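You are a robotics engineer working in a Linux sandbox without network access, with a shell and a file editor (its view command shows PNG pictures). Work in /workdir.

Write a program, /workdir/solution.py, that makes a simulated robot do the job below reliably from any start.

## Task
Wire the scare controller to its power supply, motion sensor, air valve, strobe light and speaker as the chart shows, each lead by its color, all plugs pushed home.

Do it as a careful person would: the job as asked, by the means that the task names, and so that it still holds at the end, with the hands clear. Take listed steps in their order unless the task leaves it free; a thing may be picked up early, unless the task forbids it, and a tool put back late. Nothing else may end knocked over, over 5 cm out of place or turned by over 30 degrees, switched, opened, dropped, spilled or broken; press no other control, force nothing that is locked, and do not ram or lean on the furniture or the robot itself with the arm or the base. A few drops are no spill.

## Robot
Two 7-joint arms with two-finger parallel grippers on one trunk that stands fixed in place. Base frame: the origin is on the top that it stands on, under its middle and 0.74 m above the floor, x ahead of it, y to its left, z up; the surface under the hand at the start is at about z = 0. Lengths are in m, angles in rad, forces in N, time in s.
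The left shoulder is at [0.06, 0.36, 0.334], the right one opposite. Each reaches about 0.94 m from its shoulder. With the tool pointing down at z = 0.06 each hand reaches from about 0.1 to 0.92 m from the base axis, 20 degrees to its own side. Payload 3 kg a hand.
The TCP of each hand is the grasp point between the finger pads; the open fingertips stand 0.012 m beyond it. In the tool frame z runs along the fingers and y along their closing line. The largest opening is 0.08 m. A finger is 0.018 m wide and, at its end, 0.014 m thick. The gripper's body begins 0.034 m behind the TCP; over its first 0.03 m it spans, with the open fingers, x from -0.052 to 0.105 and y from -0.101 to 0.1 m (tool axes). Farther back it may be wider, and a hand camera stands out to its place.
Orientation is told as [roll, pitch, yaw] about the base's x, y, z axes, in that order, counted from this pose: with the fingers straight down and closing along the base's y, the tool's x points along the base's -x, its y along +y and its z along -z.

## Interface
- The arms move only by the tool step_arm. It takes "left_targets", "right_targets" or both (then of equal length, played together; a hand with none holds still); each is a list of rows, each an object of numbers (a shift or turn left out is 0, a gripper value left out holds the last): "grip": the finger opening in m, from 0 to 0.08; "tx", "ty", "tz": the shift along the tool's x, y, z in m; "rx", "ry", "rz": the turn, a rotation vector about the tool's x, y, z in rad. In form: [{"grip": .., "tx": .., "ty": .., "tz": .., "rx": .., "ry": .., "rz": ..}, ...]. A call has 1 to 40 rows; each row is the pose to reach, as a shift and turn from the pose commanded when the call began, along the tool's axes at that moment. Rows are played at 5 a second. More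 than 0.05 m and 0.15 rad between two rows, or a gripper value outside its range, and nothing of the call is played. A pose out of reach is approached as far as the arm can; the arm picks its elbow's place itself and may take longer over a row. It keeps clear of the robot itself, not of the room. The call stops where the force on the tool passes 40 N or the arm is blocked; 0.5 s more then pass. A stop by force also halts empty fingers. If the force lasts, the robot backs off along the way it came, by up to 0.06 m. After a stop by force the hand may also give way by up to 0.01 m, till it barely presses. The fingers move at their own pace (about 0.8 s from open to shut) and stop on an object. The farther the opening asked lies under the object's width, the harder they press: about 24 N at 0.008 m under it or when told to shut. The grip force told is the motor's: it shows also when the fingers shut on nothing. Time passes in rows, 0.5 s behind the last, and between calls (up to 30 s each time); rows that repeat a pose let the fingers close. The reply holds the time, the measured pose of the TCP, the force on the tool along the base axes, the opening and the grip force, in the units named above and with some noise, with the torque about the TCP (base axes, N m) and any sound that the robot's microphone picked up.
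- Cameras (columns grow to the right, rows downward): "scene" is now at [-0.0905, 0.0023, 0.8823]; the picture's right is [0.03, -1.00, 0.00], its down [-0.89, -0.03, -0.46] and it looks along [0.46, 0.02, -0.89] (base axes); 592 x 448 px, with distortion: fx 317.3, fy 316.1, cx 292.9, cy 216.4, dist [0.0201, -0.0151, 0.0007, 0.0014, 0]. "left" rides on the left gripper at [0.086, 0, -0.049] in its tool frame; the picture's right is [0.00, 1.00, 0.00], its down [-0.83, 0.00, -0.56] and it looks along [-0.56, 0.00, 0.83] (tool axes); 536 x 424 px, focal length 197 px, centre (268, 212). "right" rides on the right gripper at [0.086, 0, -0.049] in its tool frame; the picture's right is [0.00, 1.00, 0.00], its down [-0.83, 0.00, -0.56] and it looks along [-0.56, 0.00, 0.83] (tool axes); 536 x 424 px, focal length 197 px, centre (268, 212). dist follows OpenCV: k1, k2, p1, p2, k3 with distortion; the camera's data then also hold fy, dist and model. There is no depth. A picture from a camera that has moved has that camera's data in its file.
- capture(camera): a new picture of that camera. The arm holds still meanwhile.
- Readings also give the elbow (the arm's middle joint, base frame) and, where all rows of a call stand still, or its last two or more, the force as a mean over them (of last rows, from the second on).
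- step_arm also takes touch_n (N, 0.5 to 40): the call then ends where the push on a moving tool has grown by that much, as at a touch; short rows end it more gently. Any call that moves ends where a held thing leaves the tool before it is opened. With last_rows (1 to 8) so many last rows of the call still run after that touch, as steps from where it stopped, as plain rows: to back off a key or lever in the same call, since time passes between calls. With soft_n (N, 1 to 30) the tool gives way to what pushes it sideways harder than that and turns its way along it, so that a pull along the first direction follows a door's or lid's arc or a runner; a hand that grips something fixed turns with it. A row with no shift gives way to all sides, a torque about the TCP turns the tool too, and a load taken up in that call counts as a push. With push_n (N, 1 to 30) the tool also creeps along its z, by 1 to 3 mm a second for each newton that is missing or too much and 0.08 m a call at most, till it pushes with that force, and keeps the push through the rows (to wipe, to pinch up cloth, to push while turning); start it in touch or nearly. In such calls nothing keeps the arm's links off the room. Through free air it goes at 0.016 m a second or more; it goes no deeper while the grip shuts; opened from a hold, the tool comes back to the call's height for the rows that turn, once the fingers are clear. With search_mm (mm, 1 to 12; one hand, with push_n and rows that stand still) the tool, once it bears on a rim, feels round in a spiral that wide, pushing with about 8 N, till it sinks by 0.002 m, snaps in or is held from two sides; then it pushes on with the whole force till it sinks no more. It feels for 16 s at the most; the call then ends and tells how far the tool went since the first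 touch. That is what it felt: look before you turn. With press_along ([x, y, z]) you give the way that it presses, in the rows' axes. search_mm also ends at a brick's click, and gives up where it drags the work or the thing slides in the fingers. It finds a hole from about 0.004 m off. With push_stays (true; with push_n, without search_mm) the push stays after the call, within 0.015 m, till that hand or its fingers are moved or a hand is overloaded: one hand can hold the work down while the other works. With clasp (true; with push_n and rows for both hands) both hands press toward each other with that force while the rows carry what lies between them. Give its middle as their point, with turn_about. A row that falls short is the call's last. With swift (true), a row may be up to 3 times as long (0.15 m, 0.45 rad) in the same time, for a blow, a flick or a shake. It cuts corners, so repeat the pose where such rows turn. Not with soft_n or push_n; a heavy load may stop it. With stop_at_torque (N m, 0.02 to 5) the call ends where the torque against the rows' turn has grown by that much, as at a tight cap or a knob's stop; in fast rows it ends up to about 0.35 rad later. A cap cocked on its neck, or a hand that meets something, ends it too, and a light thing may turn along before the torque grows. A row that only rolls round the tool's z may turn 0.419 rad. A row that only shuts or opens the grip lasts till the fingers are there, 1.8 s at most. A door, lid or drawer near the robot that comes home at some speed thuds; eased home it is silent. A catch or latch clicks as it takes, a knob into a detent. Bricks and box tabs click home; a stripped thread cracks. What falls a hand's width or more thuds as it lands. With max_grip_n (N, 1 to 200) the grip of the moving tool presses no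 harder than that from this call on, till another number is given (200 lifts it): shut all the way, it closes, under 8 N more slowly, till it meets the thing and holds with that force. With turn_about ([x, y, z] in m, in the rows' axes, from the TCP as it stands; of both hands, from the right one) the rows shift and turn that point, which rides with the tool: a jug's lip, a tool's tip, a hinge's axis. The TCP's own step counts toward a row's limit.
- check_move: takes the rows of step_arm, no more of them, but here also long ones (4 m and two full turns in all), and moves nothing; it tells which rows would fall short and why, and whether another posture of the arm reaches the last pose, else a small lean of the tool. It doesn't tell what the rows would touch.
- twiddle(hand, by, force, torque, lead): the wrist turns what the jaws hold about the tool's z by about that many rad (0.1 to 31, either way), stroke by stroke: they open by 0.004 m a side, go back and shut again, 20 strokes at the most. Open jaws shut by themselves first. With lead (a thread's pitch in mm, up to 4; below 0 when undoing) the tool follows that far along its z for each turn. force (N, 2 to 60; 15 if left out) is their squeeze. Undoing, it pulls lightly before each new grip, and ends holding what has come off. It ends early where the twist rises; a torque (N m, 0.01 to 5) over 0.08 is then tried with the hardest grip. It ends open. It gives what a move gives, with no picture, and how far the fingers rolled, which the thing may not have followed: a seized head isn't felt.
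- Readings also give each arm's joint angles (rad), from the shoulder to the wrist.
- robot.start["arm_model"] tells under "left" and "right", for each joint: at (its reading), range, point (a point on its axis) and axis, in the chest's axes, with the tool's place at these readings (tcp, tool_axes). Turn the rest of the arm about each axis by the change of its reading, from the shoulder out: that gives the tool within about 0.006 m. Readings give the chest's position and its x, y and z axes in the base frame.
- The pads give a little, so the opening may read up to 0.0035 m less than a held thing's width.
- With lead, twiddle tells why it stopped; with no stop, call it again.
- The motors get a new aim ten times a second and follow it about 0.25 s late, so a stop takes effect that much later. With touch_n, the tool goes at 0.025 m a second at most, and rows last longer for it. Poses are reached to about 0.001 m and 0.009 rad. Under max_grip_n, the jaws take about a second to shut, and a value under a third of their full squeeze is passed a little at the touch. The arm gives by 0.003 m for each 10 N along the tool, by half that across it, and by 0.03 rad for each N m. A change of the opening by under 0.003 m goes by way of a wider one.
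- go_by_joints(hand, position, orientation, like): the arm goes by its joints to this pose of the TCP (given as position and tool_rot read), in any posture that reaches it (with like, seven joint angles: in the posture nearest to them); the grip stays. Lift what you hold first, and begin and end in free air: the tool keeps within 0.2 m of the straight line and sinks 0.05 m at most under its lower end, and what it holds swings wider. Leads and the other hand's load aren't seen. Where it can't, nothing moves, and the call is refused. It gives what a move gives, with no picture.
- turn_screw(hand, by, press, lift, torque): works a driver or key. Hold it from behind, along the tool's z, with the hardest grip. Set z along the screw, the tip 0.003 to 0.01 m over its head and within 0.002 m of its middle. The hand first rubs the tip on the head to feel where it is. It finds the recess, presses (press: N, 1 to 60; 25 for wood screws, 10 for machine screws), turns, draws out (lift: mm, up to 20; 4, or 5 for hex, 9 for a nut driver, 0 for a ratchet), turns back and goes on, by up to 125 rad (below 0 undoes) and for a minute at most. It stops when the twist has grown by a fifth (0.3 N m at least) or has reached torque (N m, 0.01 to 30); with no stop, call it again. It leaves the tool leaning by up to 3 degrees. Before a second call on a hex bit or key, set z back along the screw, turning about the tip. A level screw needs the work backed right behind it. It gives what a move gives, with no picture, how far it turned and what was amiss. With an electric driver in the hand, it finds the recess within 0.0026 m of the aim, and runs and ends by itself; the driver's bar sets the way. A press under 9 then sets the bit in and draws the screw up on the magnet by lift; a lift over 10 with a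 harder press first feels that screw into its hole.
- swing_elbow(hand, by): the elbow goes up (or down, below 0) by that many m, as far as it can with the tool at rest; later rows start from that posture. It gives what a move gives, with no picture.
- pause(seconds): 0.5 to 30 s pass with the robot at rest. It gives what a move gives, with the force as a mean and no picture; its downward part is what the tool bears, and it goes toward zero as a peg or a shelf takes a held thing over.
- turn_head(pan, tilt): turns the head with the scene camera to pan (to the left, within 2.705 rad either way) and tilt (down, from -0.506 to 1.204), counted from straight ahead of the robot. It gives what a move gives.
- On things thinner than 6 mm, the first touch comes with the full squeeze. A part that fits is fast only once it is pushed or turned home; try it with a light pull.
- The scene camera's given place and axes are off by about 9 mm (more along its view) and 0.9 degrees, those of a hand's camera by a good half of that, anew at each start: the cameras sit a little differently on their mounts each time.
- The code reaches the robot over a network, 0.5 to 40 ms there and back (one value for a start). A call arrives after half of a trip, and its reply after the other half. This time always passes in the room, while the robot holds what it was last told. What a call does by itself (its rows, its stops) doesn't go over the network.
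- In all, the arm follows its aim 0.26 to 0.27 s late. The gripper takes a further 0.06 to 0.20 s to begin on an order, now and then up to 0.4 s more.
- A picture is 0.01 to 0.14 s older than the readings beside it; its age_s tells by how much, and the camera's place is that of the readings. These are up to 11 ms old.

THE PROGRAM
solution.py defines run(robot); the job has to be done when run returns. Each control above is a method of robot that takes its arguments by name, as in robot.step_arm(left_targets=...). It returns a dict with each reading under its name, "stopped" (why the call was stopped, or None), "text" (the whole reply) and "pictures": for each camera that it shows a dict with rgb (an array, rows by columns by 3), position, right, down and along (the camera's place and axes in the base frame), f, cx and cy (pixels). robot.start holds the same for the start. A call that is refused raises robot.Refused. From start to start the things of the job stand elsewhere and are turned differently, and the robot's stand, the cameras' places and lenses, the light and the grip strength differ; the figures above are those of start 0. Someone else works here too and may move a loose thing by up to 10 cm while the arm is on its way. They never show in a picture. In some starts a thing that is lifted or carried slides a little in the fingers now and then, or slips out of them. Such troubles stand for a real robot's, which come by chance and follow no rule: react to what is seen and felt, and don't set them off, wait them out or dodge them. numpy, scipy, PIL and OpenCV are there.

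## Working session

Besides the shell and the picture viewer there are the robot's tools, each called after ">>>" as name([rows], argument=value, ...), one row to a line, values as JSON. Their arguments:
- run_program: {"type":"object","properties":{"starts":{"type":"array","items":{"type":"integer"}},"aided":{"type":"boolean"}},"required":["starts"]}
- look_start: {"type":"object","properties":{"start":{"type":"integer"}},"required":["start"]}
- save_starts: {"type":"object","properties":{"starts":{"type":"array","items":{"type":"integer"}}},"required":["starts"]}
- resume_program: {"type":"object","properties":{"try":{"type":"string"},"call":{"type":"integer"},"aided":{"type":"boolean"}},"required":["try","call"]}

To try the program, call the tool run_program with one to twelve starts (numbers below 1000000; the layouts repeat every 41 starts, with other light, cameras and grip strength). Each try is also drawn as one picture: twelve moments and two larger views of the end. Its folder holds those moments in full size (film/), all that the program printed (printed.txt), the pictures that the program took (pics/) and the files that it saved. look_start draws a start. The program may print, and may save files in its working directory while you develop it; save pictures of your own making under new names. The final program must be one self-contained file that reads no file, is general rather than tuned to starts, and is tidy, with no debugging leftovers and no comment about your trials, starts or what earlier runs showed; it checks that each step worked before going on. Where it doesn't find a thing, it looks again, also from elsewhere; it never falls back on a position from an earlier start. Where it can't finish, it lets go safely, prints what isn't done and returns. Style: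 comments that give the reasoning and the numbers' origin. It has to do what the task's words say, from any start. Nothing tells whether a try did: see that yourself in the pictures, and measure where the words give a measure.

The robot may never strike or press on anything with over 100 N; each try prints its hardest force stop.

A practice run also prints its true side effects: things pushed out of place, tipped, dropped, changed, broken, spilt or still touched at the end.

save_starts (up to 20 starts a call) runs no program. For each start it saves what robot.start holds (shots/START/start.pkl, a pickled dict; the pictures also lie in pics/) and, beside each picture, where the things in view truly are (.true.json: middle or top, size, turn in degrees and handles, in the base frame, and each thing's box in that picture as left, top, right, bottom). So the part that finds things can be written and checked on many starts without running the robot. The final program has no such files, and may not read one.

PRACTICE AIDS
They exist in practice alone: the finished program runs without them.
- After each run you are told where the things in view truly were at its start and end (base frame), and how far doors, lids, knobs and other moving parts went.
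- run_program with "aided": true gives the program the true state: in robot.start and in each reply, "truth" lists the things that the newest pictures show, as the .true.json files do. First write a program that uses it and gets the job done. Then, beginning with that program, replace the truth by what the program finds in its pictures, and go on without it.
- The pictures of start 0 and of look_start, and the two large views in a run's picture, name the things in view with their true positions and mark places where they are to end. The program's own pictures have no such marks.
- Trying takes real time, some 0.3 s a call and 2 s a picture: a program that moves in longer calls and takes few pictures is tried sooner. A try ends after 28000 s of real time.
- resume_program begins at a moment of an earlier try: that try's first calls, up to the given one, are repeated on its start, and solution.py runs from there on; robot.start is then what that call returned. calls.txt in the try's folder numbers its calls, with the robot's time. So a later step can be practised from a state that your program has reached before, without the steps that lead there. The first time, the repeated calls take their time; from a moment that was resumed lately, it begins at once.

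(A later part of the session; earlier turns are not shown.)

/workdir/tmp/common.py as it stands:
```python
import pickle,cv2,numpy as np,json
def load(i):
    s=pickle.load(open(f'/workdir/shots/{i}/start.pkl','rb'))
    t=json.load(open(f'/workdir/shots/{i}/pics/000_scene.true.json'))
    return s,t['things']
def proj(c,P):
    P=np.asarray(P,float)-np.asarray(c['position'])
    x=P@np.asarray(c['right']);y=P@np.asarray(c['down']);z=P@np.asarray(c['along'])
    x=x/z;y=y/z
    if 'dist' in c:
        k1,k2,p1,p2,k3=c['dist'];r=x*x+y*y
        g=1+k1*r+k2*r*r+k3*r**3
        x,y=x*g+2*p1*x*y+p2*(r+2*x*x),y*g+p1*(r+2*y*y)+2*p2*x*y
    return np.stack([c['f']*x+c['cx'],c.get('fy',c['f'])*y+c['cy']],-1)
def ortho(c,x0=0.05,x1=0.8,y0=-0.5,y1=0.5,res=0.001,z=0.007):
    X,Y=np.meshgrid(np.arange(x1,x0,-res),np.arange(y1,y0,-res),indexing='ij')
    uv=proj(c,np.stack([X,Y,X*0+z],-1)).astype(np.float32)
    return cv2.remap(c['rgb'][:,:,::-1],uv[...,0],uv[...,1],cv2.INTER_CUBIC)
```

View /workdir/tmp/a.png

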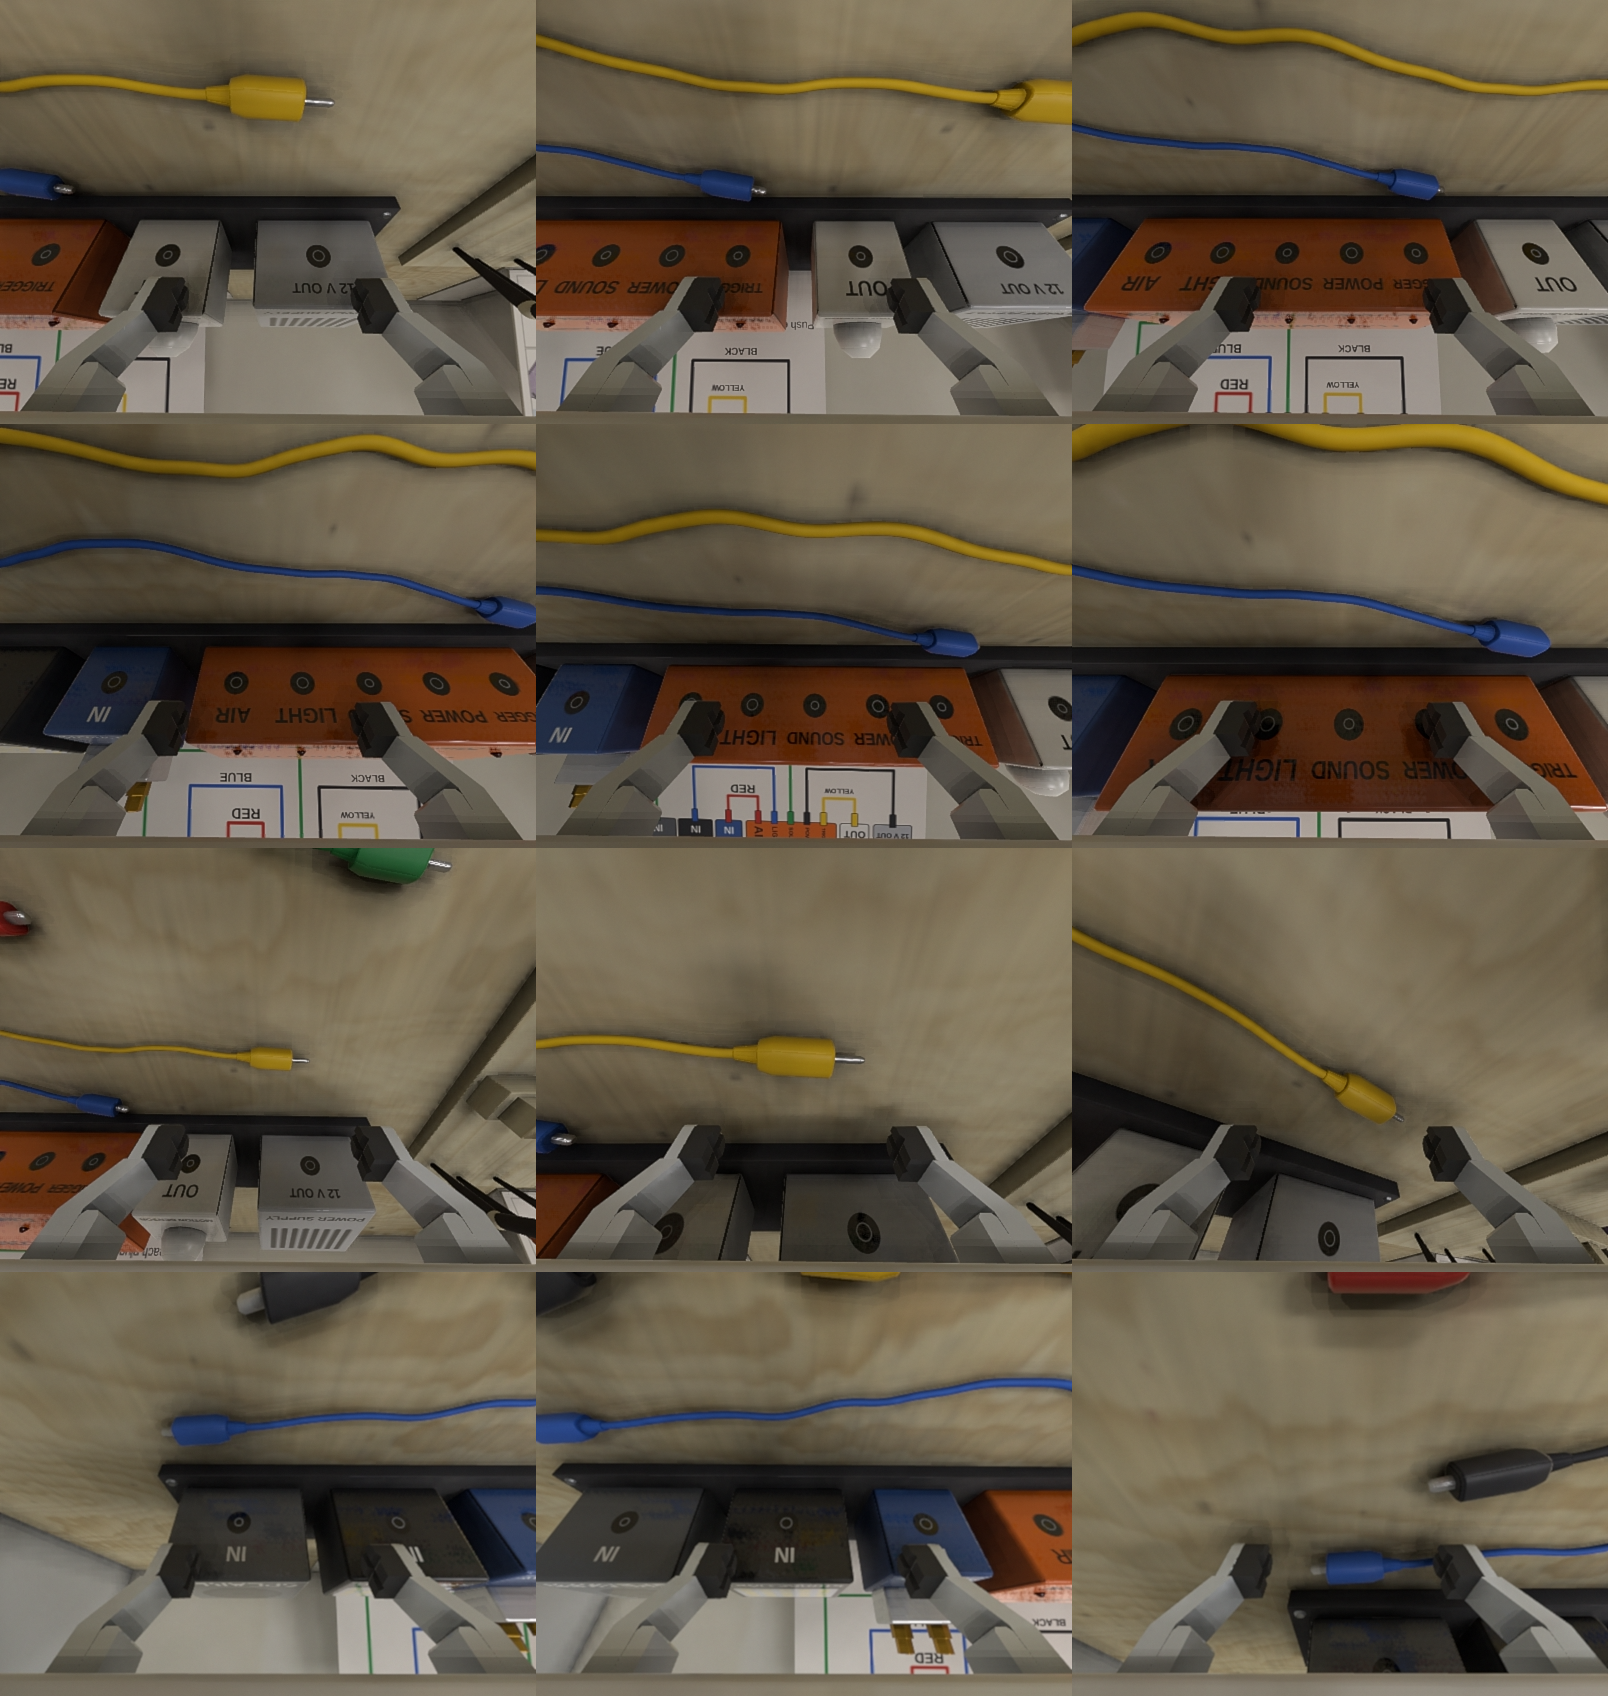

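```bash
cd /workdir/runs/004_start0; python3 -c "
import pickle,cv2,numpy as np
S=pickle.load(open('shots_a.pkl','rb'))
def crop(i,x,y,w,h,k): return cv2.resize(S[i][1]['rgb'][y:y+h,x:x+w,::-1],None,fx=k,fy=k,interpolation=cv2.INTER_CUBIC)
a=np.hstack([crop(8,180,170,160,80,5),crop(14,340,160,160,80,5)])
b=np.hstack([crop(8,250,330,160,80,5),crop(2,100,150,160,80,5)])
c=np.hstack([crop(11,220,0,160,80,5),crop(1,0,160,160,80,5)])
cv2.imwrite('/workdir/tmp/a.png',np.vstack([a,b,c]))
for i,s in enumerate(S): print(i,s[0],s[1]['position'],s[2]['left_elbow'],s[2]['right_elbow'])
"; cd /workdir/tmp;  python3 -c "
from common import *
P=[]
for i in range(40):
    s,t=load(i)
    pl=[x for x in t if 'plug' in x['name']]
    print(i,len(pl), 'z',max(x['centre'][2] for x in pl),'tilt',min(x['tilt'] for x in pl), 'x',min(x['centre'][0] for x in pl),max(x['centre'][0] for x in pl),'y',min(x['centre'][1] for x in pl),max(x['centre'][1] for x in pl), [x['centre'][:2] for x in pl if x['centre'][0]<0.25 and abs(x['centre'][1])>0.25 or x['centre'][0]<0.16])
    P+=[x['centre']+[x['yaw']] for x in pl]
P=np.array(P); print(np.percentile((P[:,3]+90)%180-90,[0,1,5,50,95,99,100]))
"
```

```text
0 10 z 0.007 tilt 90 x 0.186 0.419 y -0.343 0.333 []
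1 10 z 0.007 tilt 90 x 0.18 0.395 y -0.348 0.397 [[0.18, -0.296], [0.186, 0.397]]
2 10 z 0.007 tilt 90 x 0.197 0.39 y -0.389 0.297 [[0.197, 0.276]]
3 10 z 0.008 tilt 89 x 0.209 0.43 y -0.328 0.32 []
4 10 z 0.008 tilt 89 x 0.231 0.43 y -0.299 0.431 []
5 10 z 0.007 tilt 90 x 0.154 0.431 y -0.386 0.387 [[0.154, 0.14], [0.236, -0.328]]
6 10 z 0.007 tilt 90 x 0.184 0.428 y -0.398 0.385 []
7 10 z 0.007 tilt 90 x 0.23 0.397 y -0.371 0.351 []
8 10 z 0.008 tilt 89 x 0.186 0.414 y -0.347 0.304 []
9 10 z 0.007 tilt 90 x 0.215 0.412 y -0.39 0.284 [[0.215, -0.345]]
10 10 z 0.007 tilt 90 x 0.221 0.401 y -0.276 0.431 []
11 10 z 0.007 tilt 90 x 0.155 0.418 y -0.431 0.35 [[0.155, 0.043], [0.192, 0.35]]
12 10 z 0.007 tilt 90 x 0.226 0.425 y -0.425 0.346 []
13 10 z 0.007 tilt 90 x 0.14 0.421 y -0.371 0.355 [[0.14, 0.19], [0.177, -0.284]]
14 10 z 0.008 tilt 89 x 0.175 0.431 y -0.308 0.32 []
15 10 z 0.007 tilt 90 x 0.143 0.43 y -0.355 0.322 [[0.147, 0.27], [0.143, -0.206]]
16 10 z 0.007 tilt 90 x 0.232 0.422 y -0.509 0.265 [[0.241, 0.265]]
17 10 z 0.008 tilt 89 x 0.108 0.398 y -0.284 0.359 [[0.108, 0.177], [0.223, -0.284]]
18 9 z 0.007 tilt 90 x 0.118 0.414 y -0.489 0.29 [[0.118, 0.096]]
19 9 z 0.007 tilt 90 x 0.172 0.374 y -0.372 0.326 [[0.249, 0.326], [0.248, -0.305]]
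20 10 z 0.007 tilt 89 x 0.267 0.4 y -0.395 0.404 []
21 10 z 0.008 tilt 89 x 0.188 0.425 y -0.365 0.326 [[0.188, 0.261]]
22 10 z 0.007 tilt 89 x 0.168 0.422 y -0.445 0.39 [[0.229, 0.39]]
23 10 z 0.007 tilt 89 x 0.251 0.418 y -0.426 0.306 []
24 10 z 0.007 tilt 90 x 0.165 0.426 y -0.33 0.349 [[0.249, -0.305]]
25 10 z 0.007 tilt 90 x 0.222 0.412 y -0.351 0.362 [[0.237, 0.271]]
26 10 z 0.007 tilt 90 x 0.231 0.392 y -0.416 0.316 [[0.231, -0.382]]
27 10 z 0.007 tilt 90 x 0.174 0.428 y -0.375 0.385 [[0.224, 0.385]]
28 10 z 0.007 tilt 90 x 0.145 0.369 y -0.353 0.375 [[0.145, 0.232]]
29 10 z 0.007 tilt 90 x 0.293 0.42 y -0.417 0.305 []
30 10 z 0.007 tilt 90 x 0.211 0.414 y -0.413 0.278 [[0.224, -0.413], [0.233, 0.258]]
31 10 z 0.007 tilt 90 x 0.187 0.423 y -0.405 0.337 [[0.224, -0.405]]
32 10 z 0.007 tilt 90 x 0.212 0.427 y -0.351 0.308 []
33 10 z 0.007 tilt 90 x 0.234 0.423 y -0.544 0.26 []
34 10 z 0.007 tilt 90 x 0.148 0.419 y -0.423 0.282 [[0.148, 0.212], [0.186, -0.262], [0.239, -0.309]]
35 10 z 0.007 tilt 90 x 0.224 0.418 y -0.363 0.339 [[0.224, -0.288]]
36 10 z 0.007 tilt 89 x 0.193 0.407 y -0.315 0.338 [[0.239, 0.251]]
37 10 z 0.007 tilt 89 x 0.151 0.423 y -0.395 0.331 [[0.151, 0.076], [0.218, -0.395]]
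38 10 z 0.007 tilt 89 x 0.178 0.417 y -0.348 0.272 []
39 10 z 0.007 tilt 90 x 0.172 0.427 y -0.347 0.37 [[0.172, -0.258]]
[-73.   -63.09 -11.3    1.    14.    38.18  76.  ]Traceback (most recent call last):
  File "<string>", line 9, in <module>
    for i,s in enumerate(S): print(i,s[0],s[1]['position'],s[2]['left_elbow'],s[2]['right_elbow'])
                                                           ~~~~^^^^^^^^^^^^^^
KeyError: 'left_elbow'
```

View /workdir/tmp/a.png

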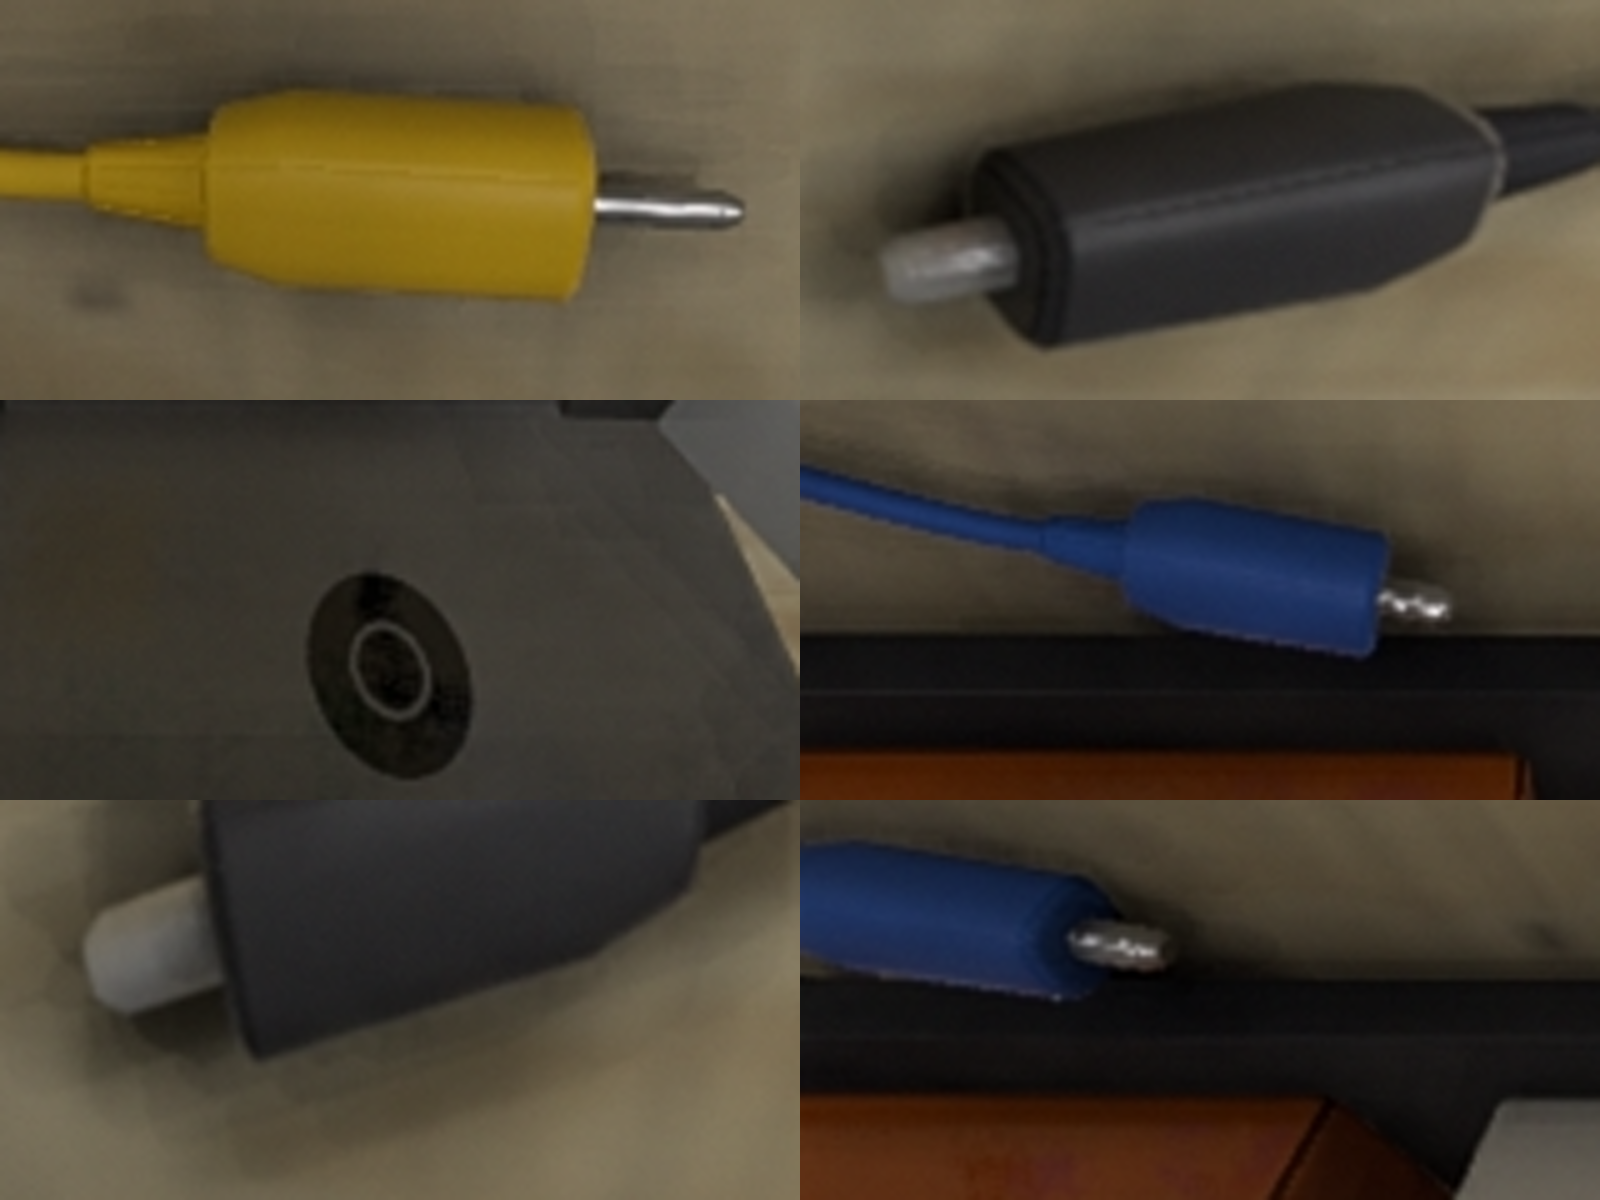

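View /workdir/runs/004_start0/film.png

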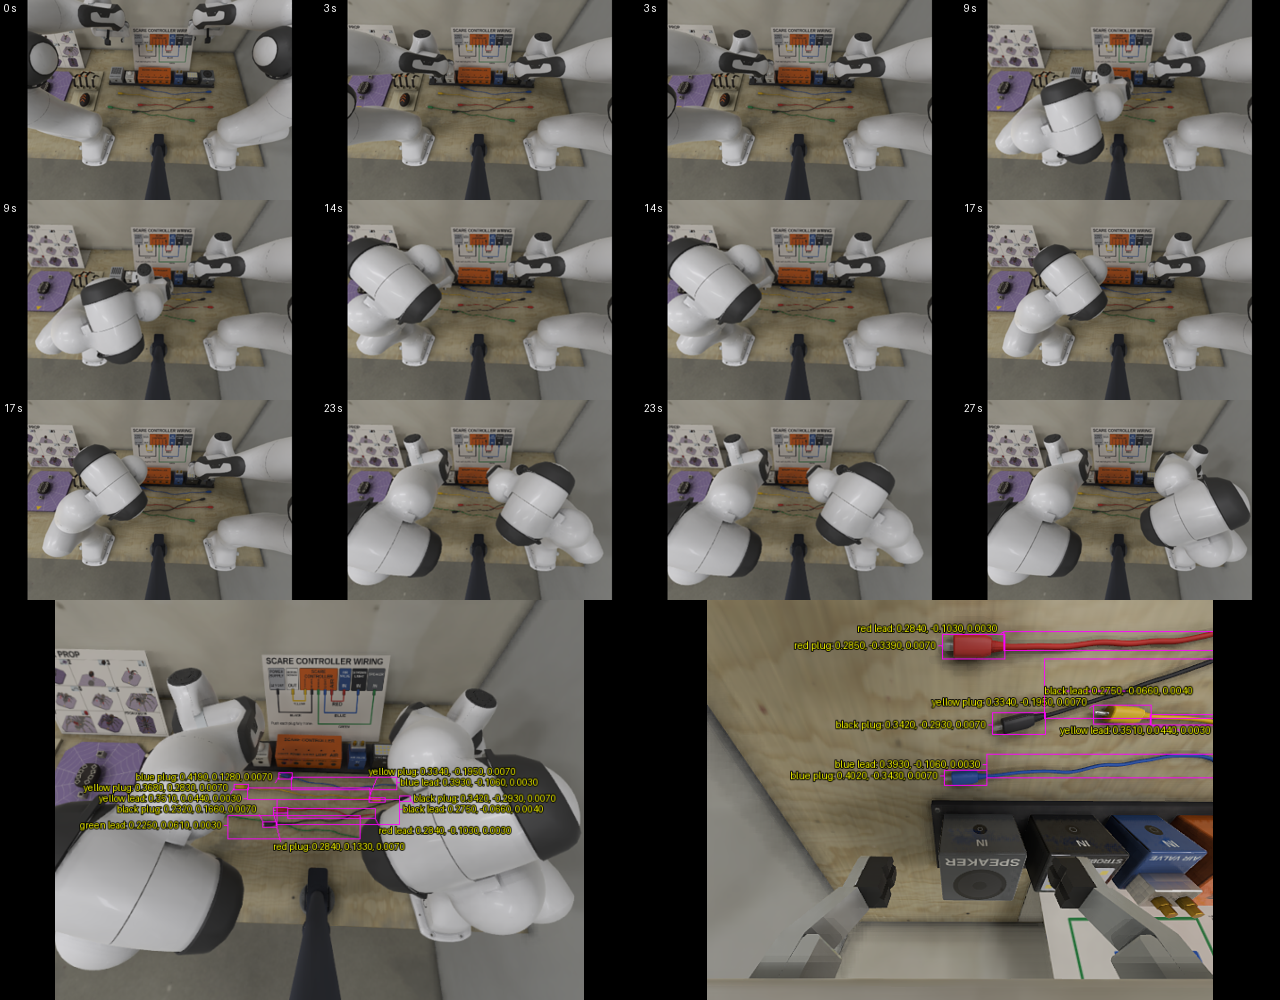

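```bash
cd /workdir/tmp; cat > ba.py <<'E'
from common import *
from scipy.optimize import least_squares
from scipy.spatial.transform import Rotation as Rot
S=pickle.load(open('/workdir/runs/004_start0/shots_a.pkl','rb'))
# sockets 0..9 left to right
obs={1:{0:(318,256),1:(167,255),2:(45,254)},2:{0:(474,256),1:(324,256),2:(201,255),3:(135,255),4:(69,255),5:(4,255)},
3:{1:(463,253),2:(343,253),3:(279,253),4:(215,253),5:(150,253),6:(85,253)},
4:{2:(503,259),3:(436,259),4:(369,259),5:(302,258),6:(236,258),7:(114,257)},
5:{2:(405,283),3:(341,282),4:(278,281),5:(215,281),7:(41,278)},6:{2:(437,298),4:(276,299),6:(113,298)},
7:{0:(310,317),1:(190,315),2:(93,314),3:(42,313)},8:{0:(328,382)},9:{0:(257,390)},
11:{9:(238,250),8:(398,250)},12:{9:(88,250),8:(249,250),7:(389,251),6:(511,252)},}
def cam(c,e):
    c=dict(c);R=np.stack([c['right'],c['down'],c['along']],1)
    c['position']=c['position']+R@e[:3];R=R@Rot.from_rotvec(e[3:]).as_matrix()
    c['right'],c['down'],c['along']=R.T;return c
def res(x):
    P=x[:30].reshape(10,3);r=[]
    for i,o in obs.items():
        e=x[30:36] if S[i][0]=='left' else x[36:42]
        c=cam(S[i][1],e)
        for k,uv in o.items(): r+=list(proj(c,P[k])-uv)
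    r+=list(x[30:42]/np.tile([.003]*3+[.008]*3,2)*0.5)
    r+=list((P[:,2]-P[:,2].mean())*3000)
    A=np.c_[P[:,1],np.ones(10)]
    r+=list((P[:,0]-A@np.linalg.lstsq(A,P[:,0],rcond=None)[0])*1000)
    return np.array(r)
x=np.r_[np.c_[np.full(10,.46),np.linspace(.3,-.3,10),np.full(10,.03)].ravel(),np.zeros(12)]
s=least_squares(res,x);print(np.round(s.x[:30].reshape(10,3),4),np.round(s.x[30:],4),np.sqrt(np.mean(s.fun**2)))
P=s.x[:30].reshape(10,3);print(np.round(P[:,1]-P[4,1],4))
if __name__=='__main__':
    ims=[]
    for i in (1,2,3,4,7,11,12,13):
        c=cam(S[i][1],s.x[30:36] if S[i][0]=='left' else s.x[36:42])
        Z,Y=np.meshgrid(np.arange(.11,-.01,-.0005),np.arange(.42,-.42,-.0005),indexing='ij')
        k=np.polyfit(P[:,1],P[:,0],1)
        uv=proj(c,np.stack([np.polyval(k,Y+P[4,1]),Y+P[4,1],Z],-1)).astype(np.float32)
        im=cv2.remap(c['rgb'][:,:,::-1],uv[...,0],uv[...,1],cv2.INTER_CUBIC)
        ims.append(cv2.convertScaleAbs(im,alpha=1.5))
    cv2.imwrite('a.png',np.vstack(ims[:7]))
E
python3 ba.py
```

```text
[[ 0.4502  0.3171  0.0423]
 [ 0.4502  0.2166  0.0424]
 [ 0.45    0.1344  0.0423]
 [ 0.4499  0.0906  0.0424]
 [ 0.4498  0.0468  0.0424]
 [ 0.45    0.0026  0.0424]
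 [ 0.4497 -0.0415  0.0424]
 [ 0.4495 -0.1225  0.0422]
 [ 0.4491 -0.2152  0.0423]
 [ 0.4492 -0.3218  0.0424]] [ 0.0019  0.0024  0.0031  0.0069 -0.0054 -0.0015 -0.0033  0.003   0.0027
 -0.0022 -0.0005 -0.0007] 0.42075678842440056
[ 0.2703  0.1698  0.0876  0.0439  0.     -0.0442 -0.0883 -0.1693 -0.262
 -0.3685]
```

View /workdir/tmp/a.png

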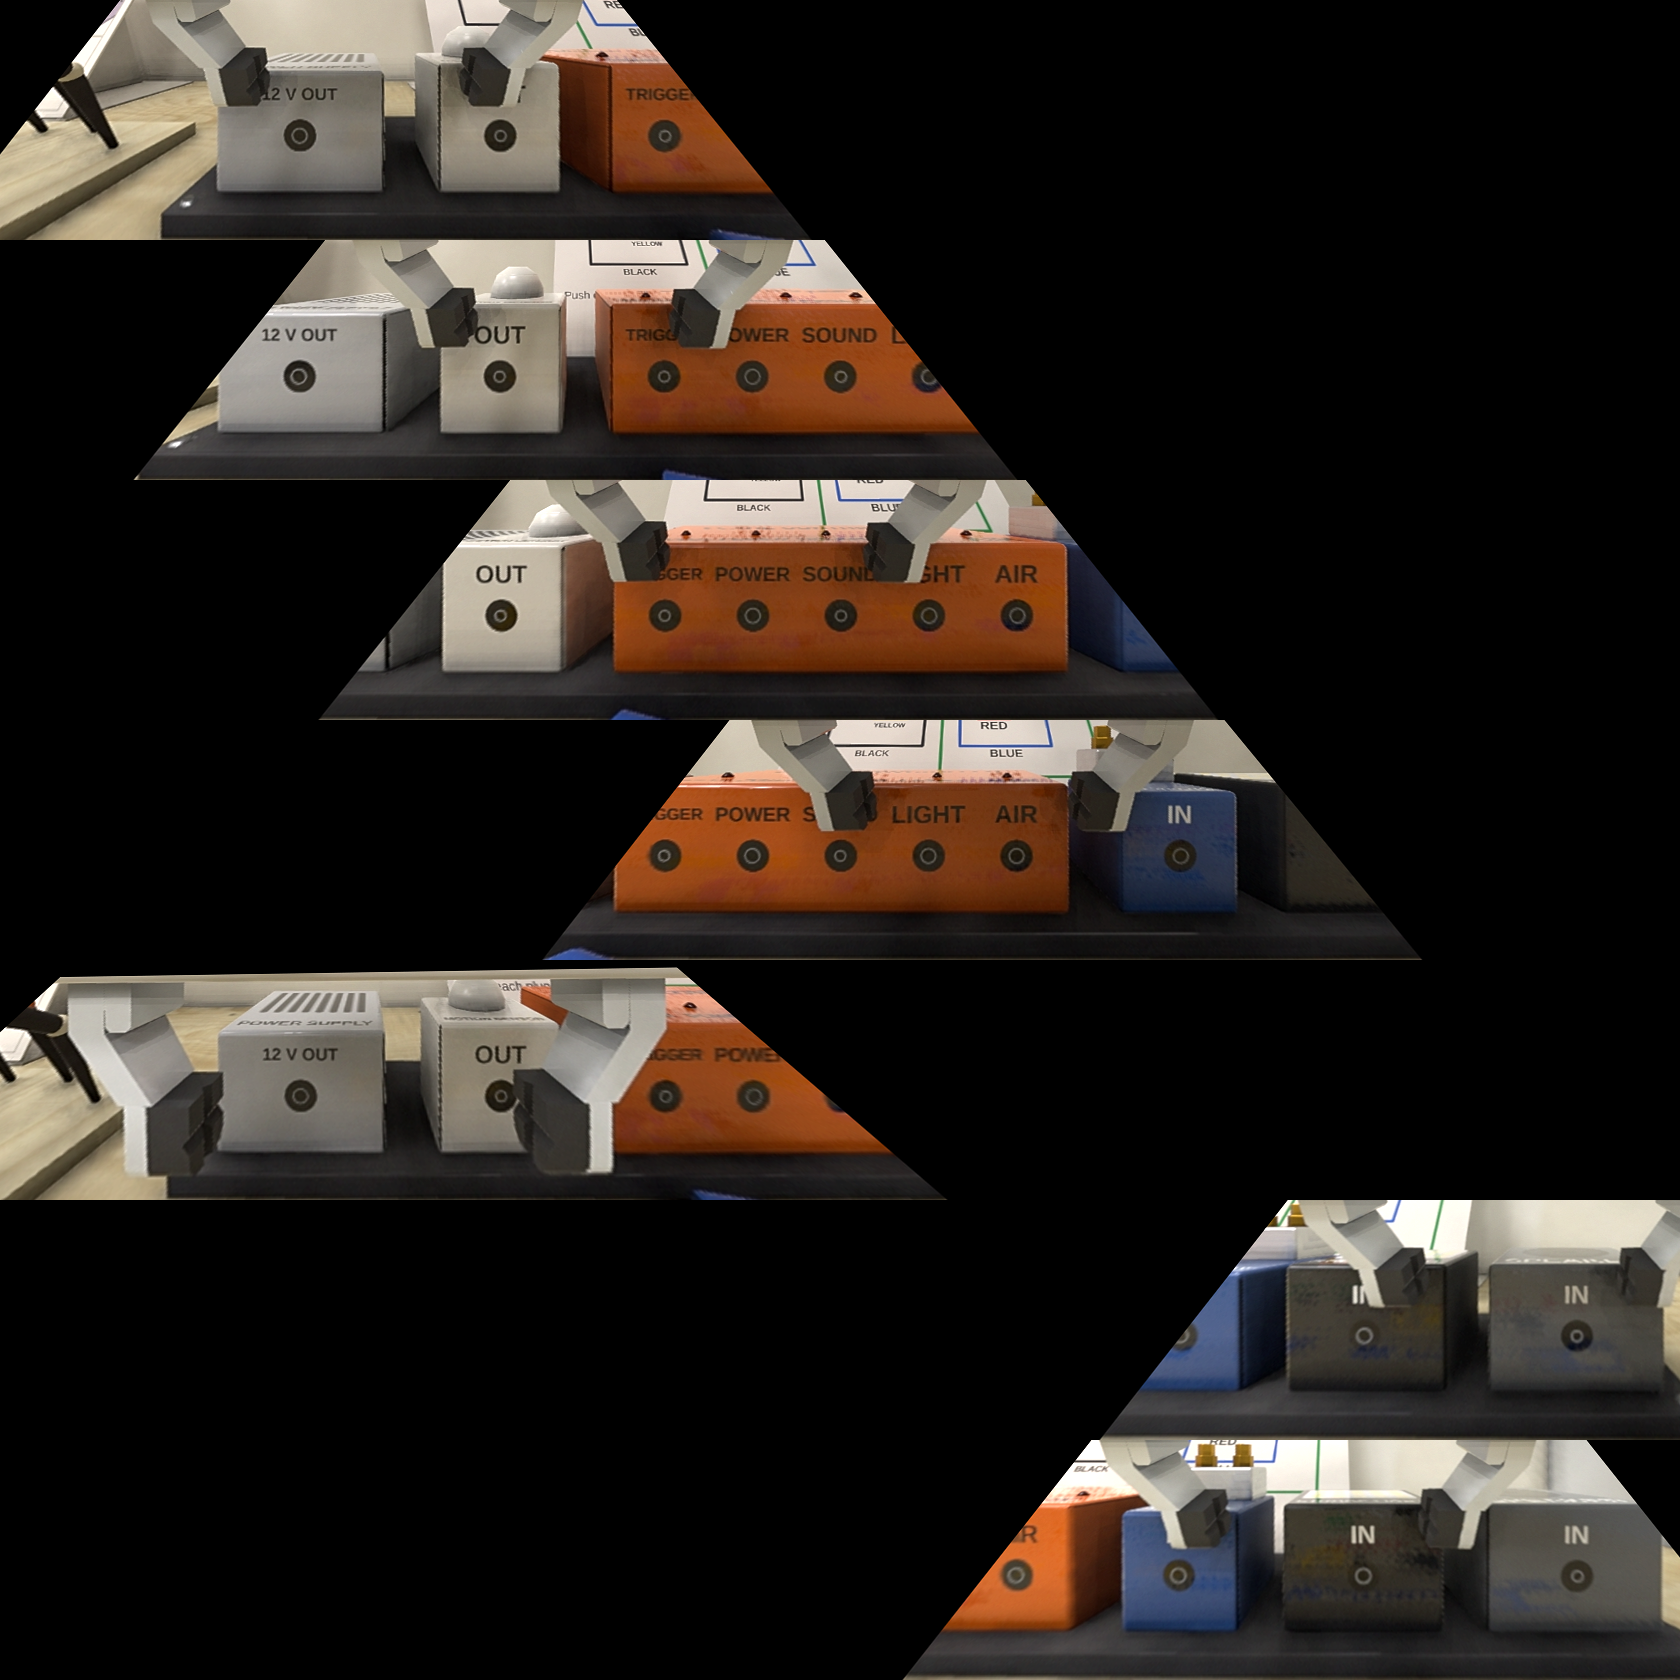

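```bash
cd /workdir; cat > tmp/base.py <<'E'
import numpy as np, time, pickle
from scipy.spatial.transform import Rotation as Rot
np.set_printoptions(suppress=True,precision=4,linewidth=200)
R0=np.diag([-1.,1,-1])
def ori(roll=0,pitch=0,yaw=0): return Rot.from_euler('xyz',[roll,pitch,yaw]).as_matrix()@R0
class B:
    def __init__(s,robot):
        s.r=robot; s.last=robot.start; s.shots=[]; s.cmd={h:s.pose(h) for h in('left','right')}
    def pose(s,h): return np.array(s.last[h+'_position']), ori(*s.last[h+'_tool_rot'])
    def show(s,h,tag):
        L=s.last
        print(tag,h,'->',L[h+'_position'],L[h+'_tool_rot'],'F',L[h+'_ft_force'],'T',L[h+'_torque'],'w',L[h+'_gripper_width'],L[h+'_grasp_force'],'t',L['clock'],(L['stopped'] or '')[:150],[l for l in L['text'].split('\n') if not l.startswith(('left_','right_','chest','head','clock','left joints','right joints','stopped'))])
    def move(s,h,p=None,R=None,grip=None,step=0.04,hold=0,**kw):
        p0,Ra=s.cmd[h]
        if R is None: R=Ra
        if p is None: p=p0
        d=Ra.T@(np.array(p)-p0); w=Rot.from_matrix(Ra.T@R).as_rotvec()
        n=int(max(1,np.ceil(np.linalg.norm(d)/step),np.ceil(np.linalg.norm(w)/0.13)))
        rows=[]
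        for i in range(1,n+1):
            r=dict(zip(['tx','ty','tz','rx','ry','rz'],map(float,np.r_[d,w]*i/n)))
            if grip is not None: r['grip']=grip
            rows.append(r)
        rows+=[rows[-1]]*hold
        s.last=s.r.step_arm(**{h+'_targets':rows},**kw)
        s.cmd[h]=s.pose(h) if s.last['stopped'] or 'push_n' in kw else (np.array(p,float),R)
        s.show(h,f'move {np.round(p,4)}')
        return s.last
    def cap(s,c):
        r=s.r.capture(camera=c); s.shots.append((c,dict(r['pictures'][c]),dict({k:v for k,v in s.last.items() if k!='pictures'},truth=r.get('truth')))); print('cap',len(s.shots)-1,c); s.truth=r.get('truth'); return r['pictures'][c]
    def save(s): pickle.dump(s.shots,open('shots_a.pkl','wb'))
E
cat tmp/base.py > solution.py; cat >> solution.py <<'E'
def run(robot):
    b=B(robot); h='left'
    print(robot.start['truth'][:2] if isinstance(robot.start['truth'],list) else robot.start['truth'].keys())
    b.move(h,[0.45,0.1,0.25],ori(),grip=0.0)
    # table touches at several tilts; free spot at (0.33,0.05)
    for th in (0,15,25,35):
        b.move(h,[0.42,-0.15,0.06],ori(0,-np.radians(th),0)) if 0 else None
        b.move(h,[0.32,0.2,0.06],ori(0,-np.radians(th),np.pi/2))
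        b.move(h,[0.32,0.2,0.0],touch_n=2,step=0.005)
        b.move(h,[0.32,0.2,0.06])
    b.move(h,[0.37,0.05,0.1],ori())
    for z in (0.02,0.03,0.038,0.046):
        b.move(h,[0.38,0.047,z],ori())
        b.move(h,[0.45,0.047,z],touch_n=2,step=0.005)
        b.move(h,[0.38,0.047,z])
    for x in (0.405,0.415,0.43):
        b.move(h,[x,0.047,0.06],ori())
        b.move(h,[x,0.047,0.03],touch_n=2,step=0.005)
        b.move(h,[x,0.047,0.06])
    b.move(h,[0.38,0.047,0.07])
    for yw in (30,60,90):
        b.move(h,[0.32,0.047,0.07],ori(0,0,np.radians(yw)))
        b.move(h,[0.32,0.047,0.025])
        b.move(h,[0.42,0.047,0.025],touch_n=2,step=0.005)
        b.move(h,[0.32,0.047,0.025])
    b.move(h,[0.32,0.047,0.07],grip=0.03)
    # pick the red plug
    R=ori(0,-np.radians(15),np.radians(92))
    b.move(h,[0.284,0.133,0.06],R,hold=2);b.cap(h)
    b.move(h,[0.284,0.133,0.017],R,hold=2);b.cap(h)
    b.move(h,grip=0.0);b.cap(h)
    b.move(h,[0.284,0.133,0.1]);b.cap(h)
    R=ori(0,-np.radians(15),0)
    b.move(h,[0.38,-0.0415,0.1],R);b.cap(h)
    b.move(h,[0.39,-0.0415,0.051],R,hold=2);b.cap(h)
    b.move(h,[0.415,-0.0415,0.051],R,hold=2);b.cap(h)
    b.move('right',[0.45,-0.28,0.25],ori());
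    b.move('right',[0.40,-0.26,0.08],ori(0,-0.4,np.pi/2));b.cap('right')
    print(b.truth)
    b.move(h,[0.44,-0.0415,0.051],touch_n=3,step=0.002);b.cap(h);b.cap('right')
    b.save()
E
```

```text
(no output)
```

>>> run_program(starts=[0], aided=true)

```text
start 0: the program ran to its end; ended at 92 s after 69 calls; force stops 3, the hardest at 40 N; side effects: red lead a is still touched; picture: runs/005_start0/film.png
truly, at the start (base frame, m): yellow lead middle [0.351, 0.044, 0.003]; yellow plug middle [0.368, 0.283, 0.007], turned 176.0 degrees; yellow plug middle [0.334, -0.195, 0.007], turned -3.0 degrees; black lead middle [0.275, -0.066, 0.004]; black plug middle [0.232, 0.166, 0.007], turned -173.0 degrees; black plug middle [0.342, -0.293, 0.007], turned 15.0 degrees; green lead middle [0.225, 0.061, 0.003]; green plug middle [0.262, 0.333, 0.007], turned -8.0 degrees; green plug middle [0.186, -0.211, 0.007], turned 172.0 degrees; blue lead middle [0.393, -0.106, 0.003]; blue plug middle [0.419, 0.128, 0.007], turned -15.0 degrees; blue plug middle [0.402, -0.343, 0.007], turned 6.0 degrees; red lead middle [0.284, -0.103, 0.003]; red plug middle [0.284, 0.133, 0.007], turned 2.0 degrees; red plug middle [0.285, -0.339, 0.007], turned 0.0 degrees; wiring chart middle [0.675, -0.006, 0.133], turned -89.0 degrees
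truly, at the end (base frame, m): yellow lead middle [0.351, 0.044, 0.003]; yellow plug middle [0.368, 0.283, 0.007], turned 176.0 degrees; yellow plug middle [0.334, -0.195, 0.007], turned -3.0 degrees; black lead middle [0.27, -0.068, 0.004]; black plug middle [0.232, 0.166, 0.007], turned -173.0 degrees; black plug middle [0.341, -0.293, 0.007], turned 27.0 degrees; green lead middle [0.225, 0.061, 0.003]; green plug middle [0.262, 0.333, 0.007], turned -8.0 degrees; green plug middle [0.186, -0.211, 0.007], turned 172.0 degrees; blue lead middle [0.393, -0.106, 0.003]; blue plug middle [0.402, -0.343, 0.007], turned 5.0 degrees; red lead middle [0.283, -0.165, 0.01]; red plug middle [0.427, -0.041, 0.042], turned -75.0 degrees; red plug middle [0.284, -0.38, 0.007], turned -168.0 degrees; wiring chart middle [0.675, -0.006, 0.133], turned -89.0 degrees
015]}, {'name': 'yellow plug', 'centre': [0.334, -0.195, 0.007], 'size': [0.014, 0.014, 0.054], 'yaw': -3.0, 'tilt': 90, 'foot_top_z': [0.0, 0.015]}, {'name': 'black lead', 'centre': [0.267, -0.068, 0.004], 'corners': [[0.235, 0.143, 0.007], [0.235, 0.143, 0.007], [0.331, -0.272, 0.007], [0.331, -0.272, 0.007]], 'top_z': 0.008}, {'name': 'black plug', 'centre': [0.232, 0.166, 0.007], 'size': [0.014, 0.014, 0.05], 'yaw': -173.0, 'tilt': 90, 'foot_top_z': [0.0, 0.015]}, {'name': 'black plug', 'centre': [0.341, -0.292, 0.007], 'size': [0.014, 0.014, 0.05], 'yaw': 28.0, 'tilt': 90, 'foot_top_z': [0.0, 0.015]}, {'name': 'green lead', 'centre': [0.225, 0.061, 0.003], 'corners': [[0.258, 0.309, 0.007], [0.19, -0.187, 0.007], [0.19, -0.187, 0.007], [0.258, 0.309, 0.007]], 'top_z': 0.007}, {'name': 'green plug', 'centre': [0.262, 0.333, 0.007], 'size': [0.014, 0.014, 0.054], 'yaw': -8.0, 'tilt': 90, 'foot_top_z': [0.0, 0.015]},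 {'name': 'green plug', 'centre': [0.186, -0.211, 0.007], 'size': [0.014, 0.014, 0.054], 'yaw': 172.0, 'tilt': 90, 'foot_top_z': [0.0, 0.014]}, {'name': 'blue lead', 'centre': [0.393, -0.106, 0.003], 'corners': [[0.414, 0.106, 0.007], [0.4, -0.32, 0.007], [0.4, -0.32, 0.007], [0.414, 0.106, 0.007]], 'top_z': 0.007}, {'name': 'blue plug', 'centre': [0.42, 0.128, 0.007], 'size': [0.014, 0.014, 0.05], 'yaw': 162.0, 'tilt': 90, 'foot_top_z': [0.0, 0.014]}, {'name': 'blue plug', 'centre': [0.402, -0.343, 0.007], 'size': [0.014, 0.014, 0.05], 'yaw': 5.0, 'tilt': 90, 'foot_top_z': [0.0, 0.015]}, {'name': 'red lead', 'centre': [0.278, -0.165, 0.01], 'corners': [[0.296, -0.064, 0.014], [0.279, -0.358, 0.007], [0.279, -0.358, 0.007], [0.394, -0.041, 0.042]], 'top_z': 0.042}, {'name': 'red plug', 'centre': [0.417, -0.041, 0.042], 'size': [0.014, 0.014, 0.05], 'yaw': -74.0, 'tilt': 90, 'foot_top_z': [0.035, 0.05]}, {'name': 'red plug', 'centre': [0.284, -0.38, 0.007], 'size': [0.014, 0.014, 0.05], 'yaw': -169.0, 'tilt': 90, 'foot_top_z': [0.0, 0.015]}, {'name': 'wiring chart', 'centre': [0.675, -0.006, 0.133], 'size': [0.42, 0.193, 0.265], 'yaw': -89.0, 'tilt': 0, 'foot_top_z': [0.0, 0.265]}]
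move [ 0.44   -0.0415  0.051 ] left -> [0.4242, -0.0408, 0.0506] [-0.003, -0.262, 0.003] F [-0.8, -0.2, -0.2] T [-0.02, 0.02, 0.01] w 0.0136 24.3 t 91.7 stopped in row 7 (left hand): the force on the tool changed by as much as was asked; the commanded pose now lies on the row's line, as far along as th ['stops so far: 3, the hardest at 40 N']
cap 8 left
cap 9 right
```

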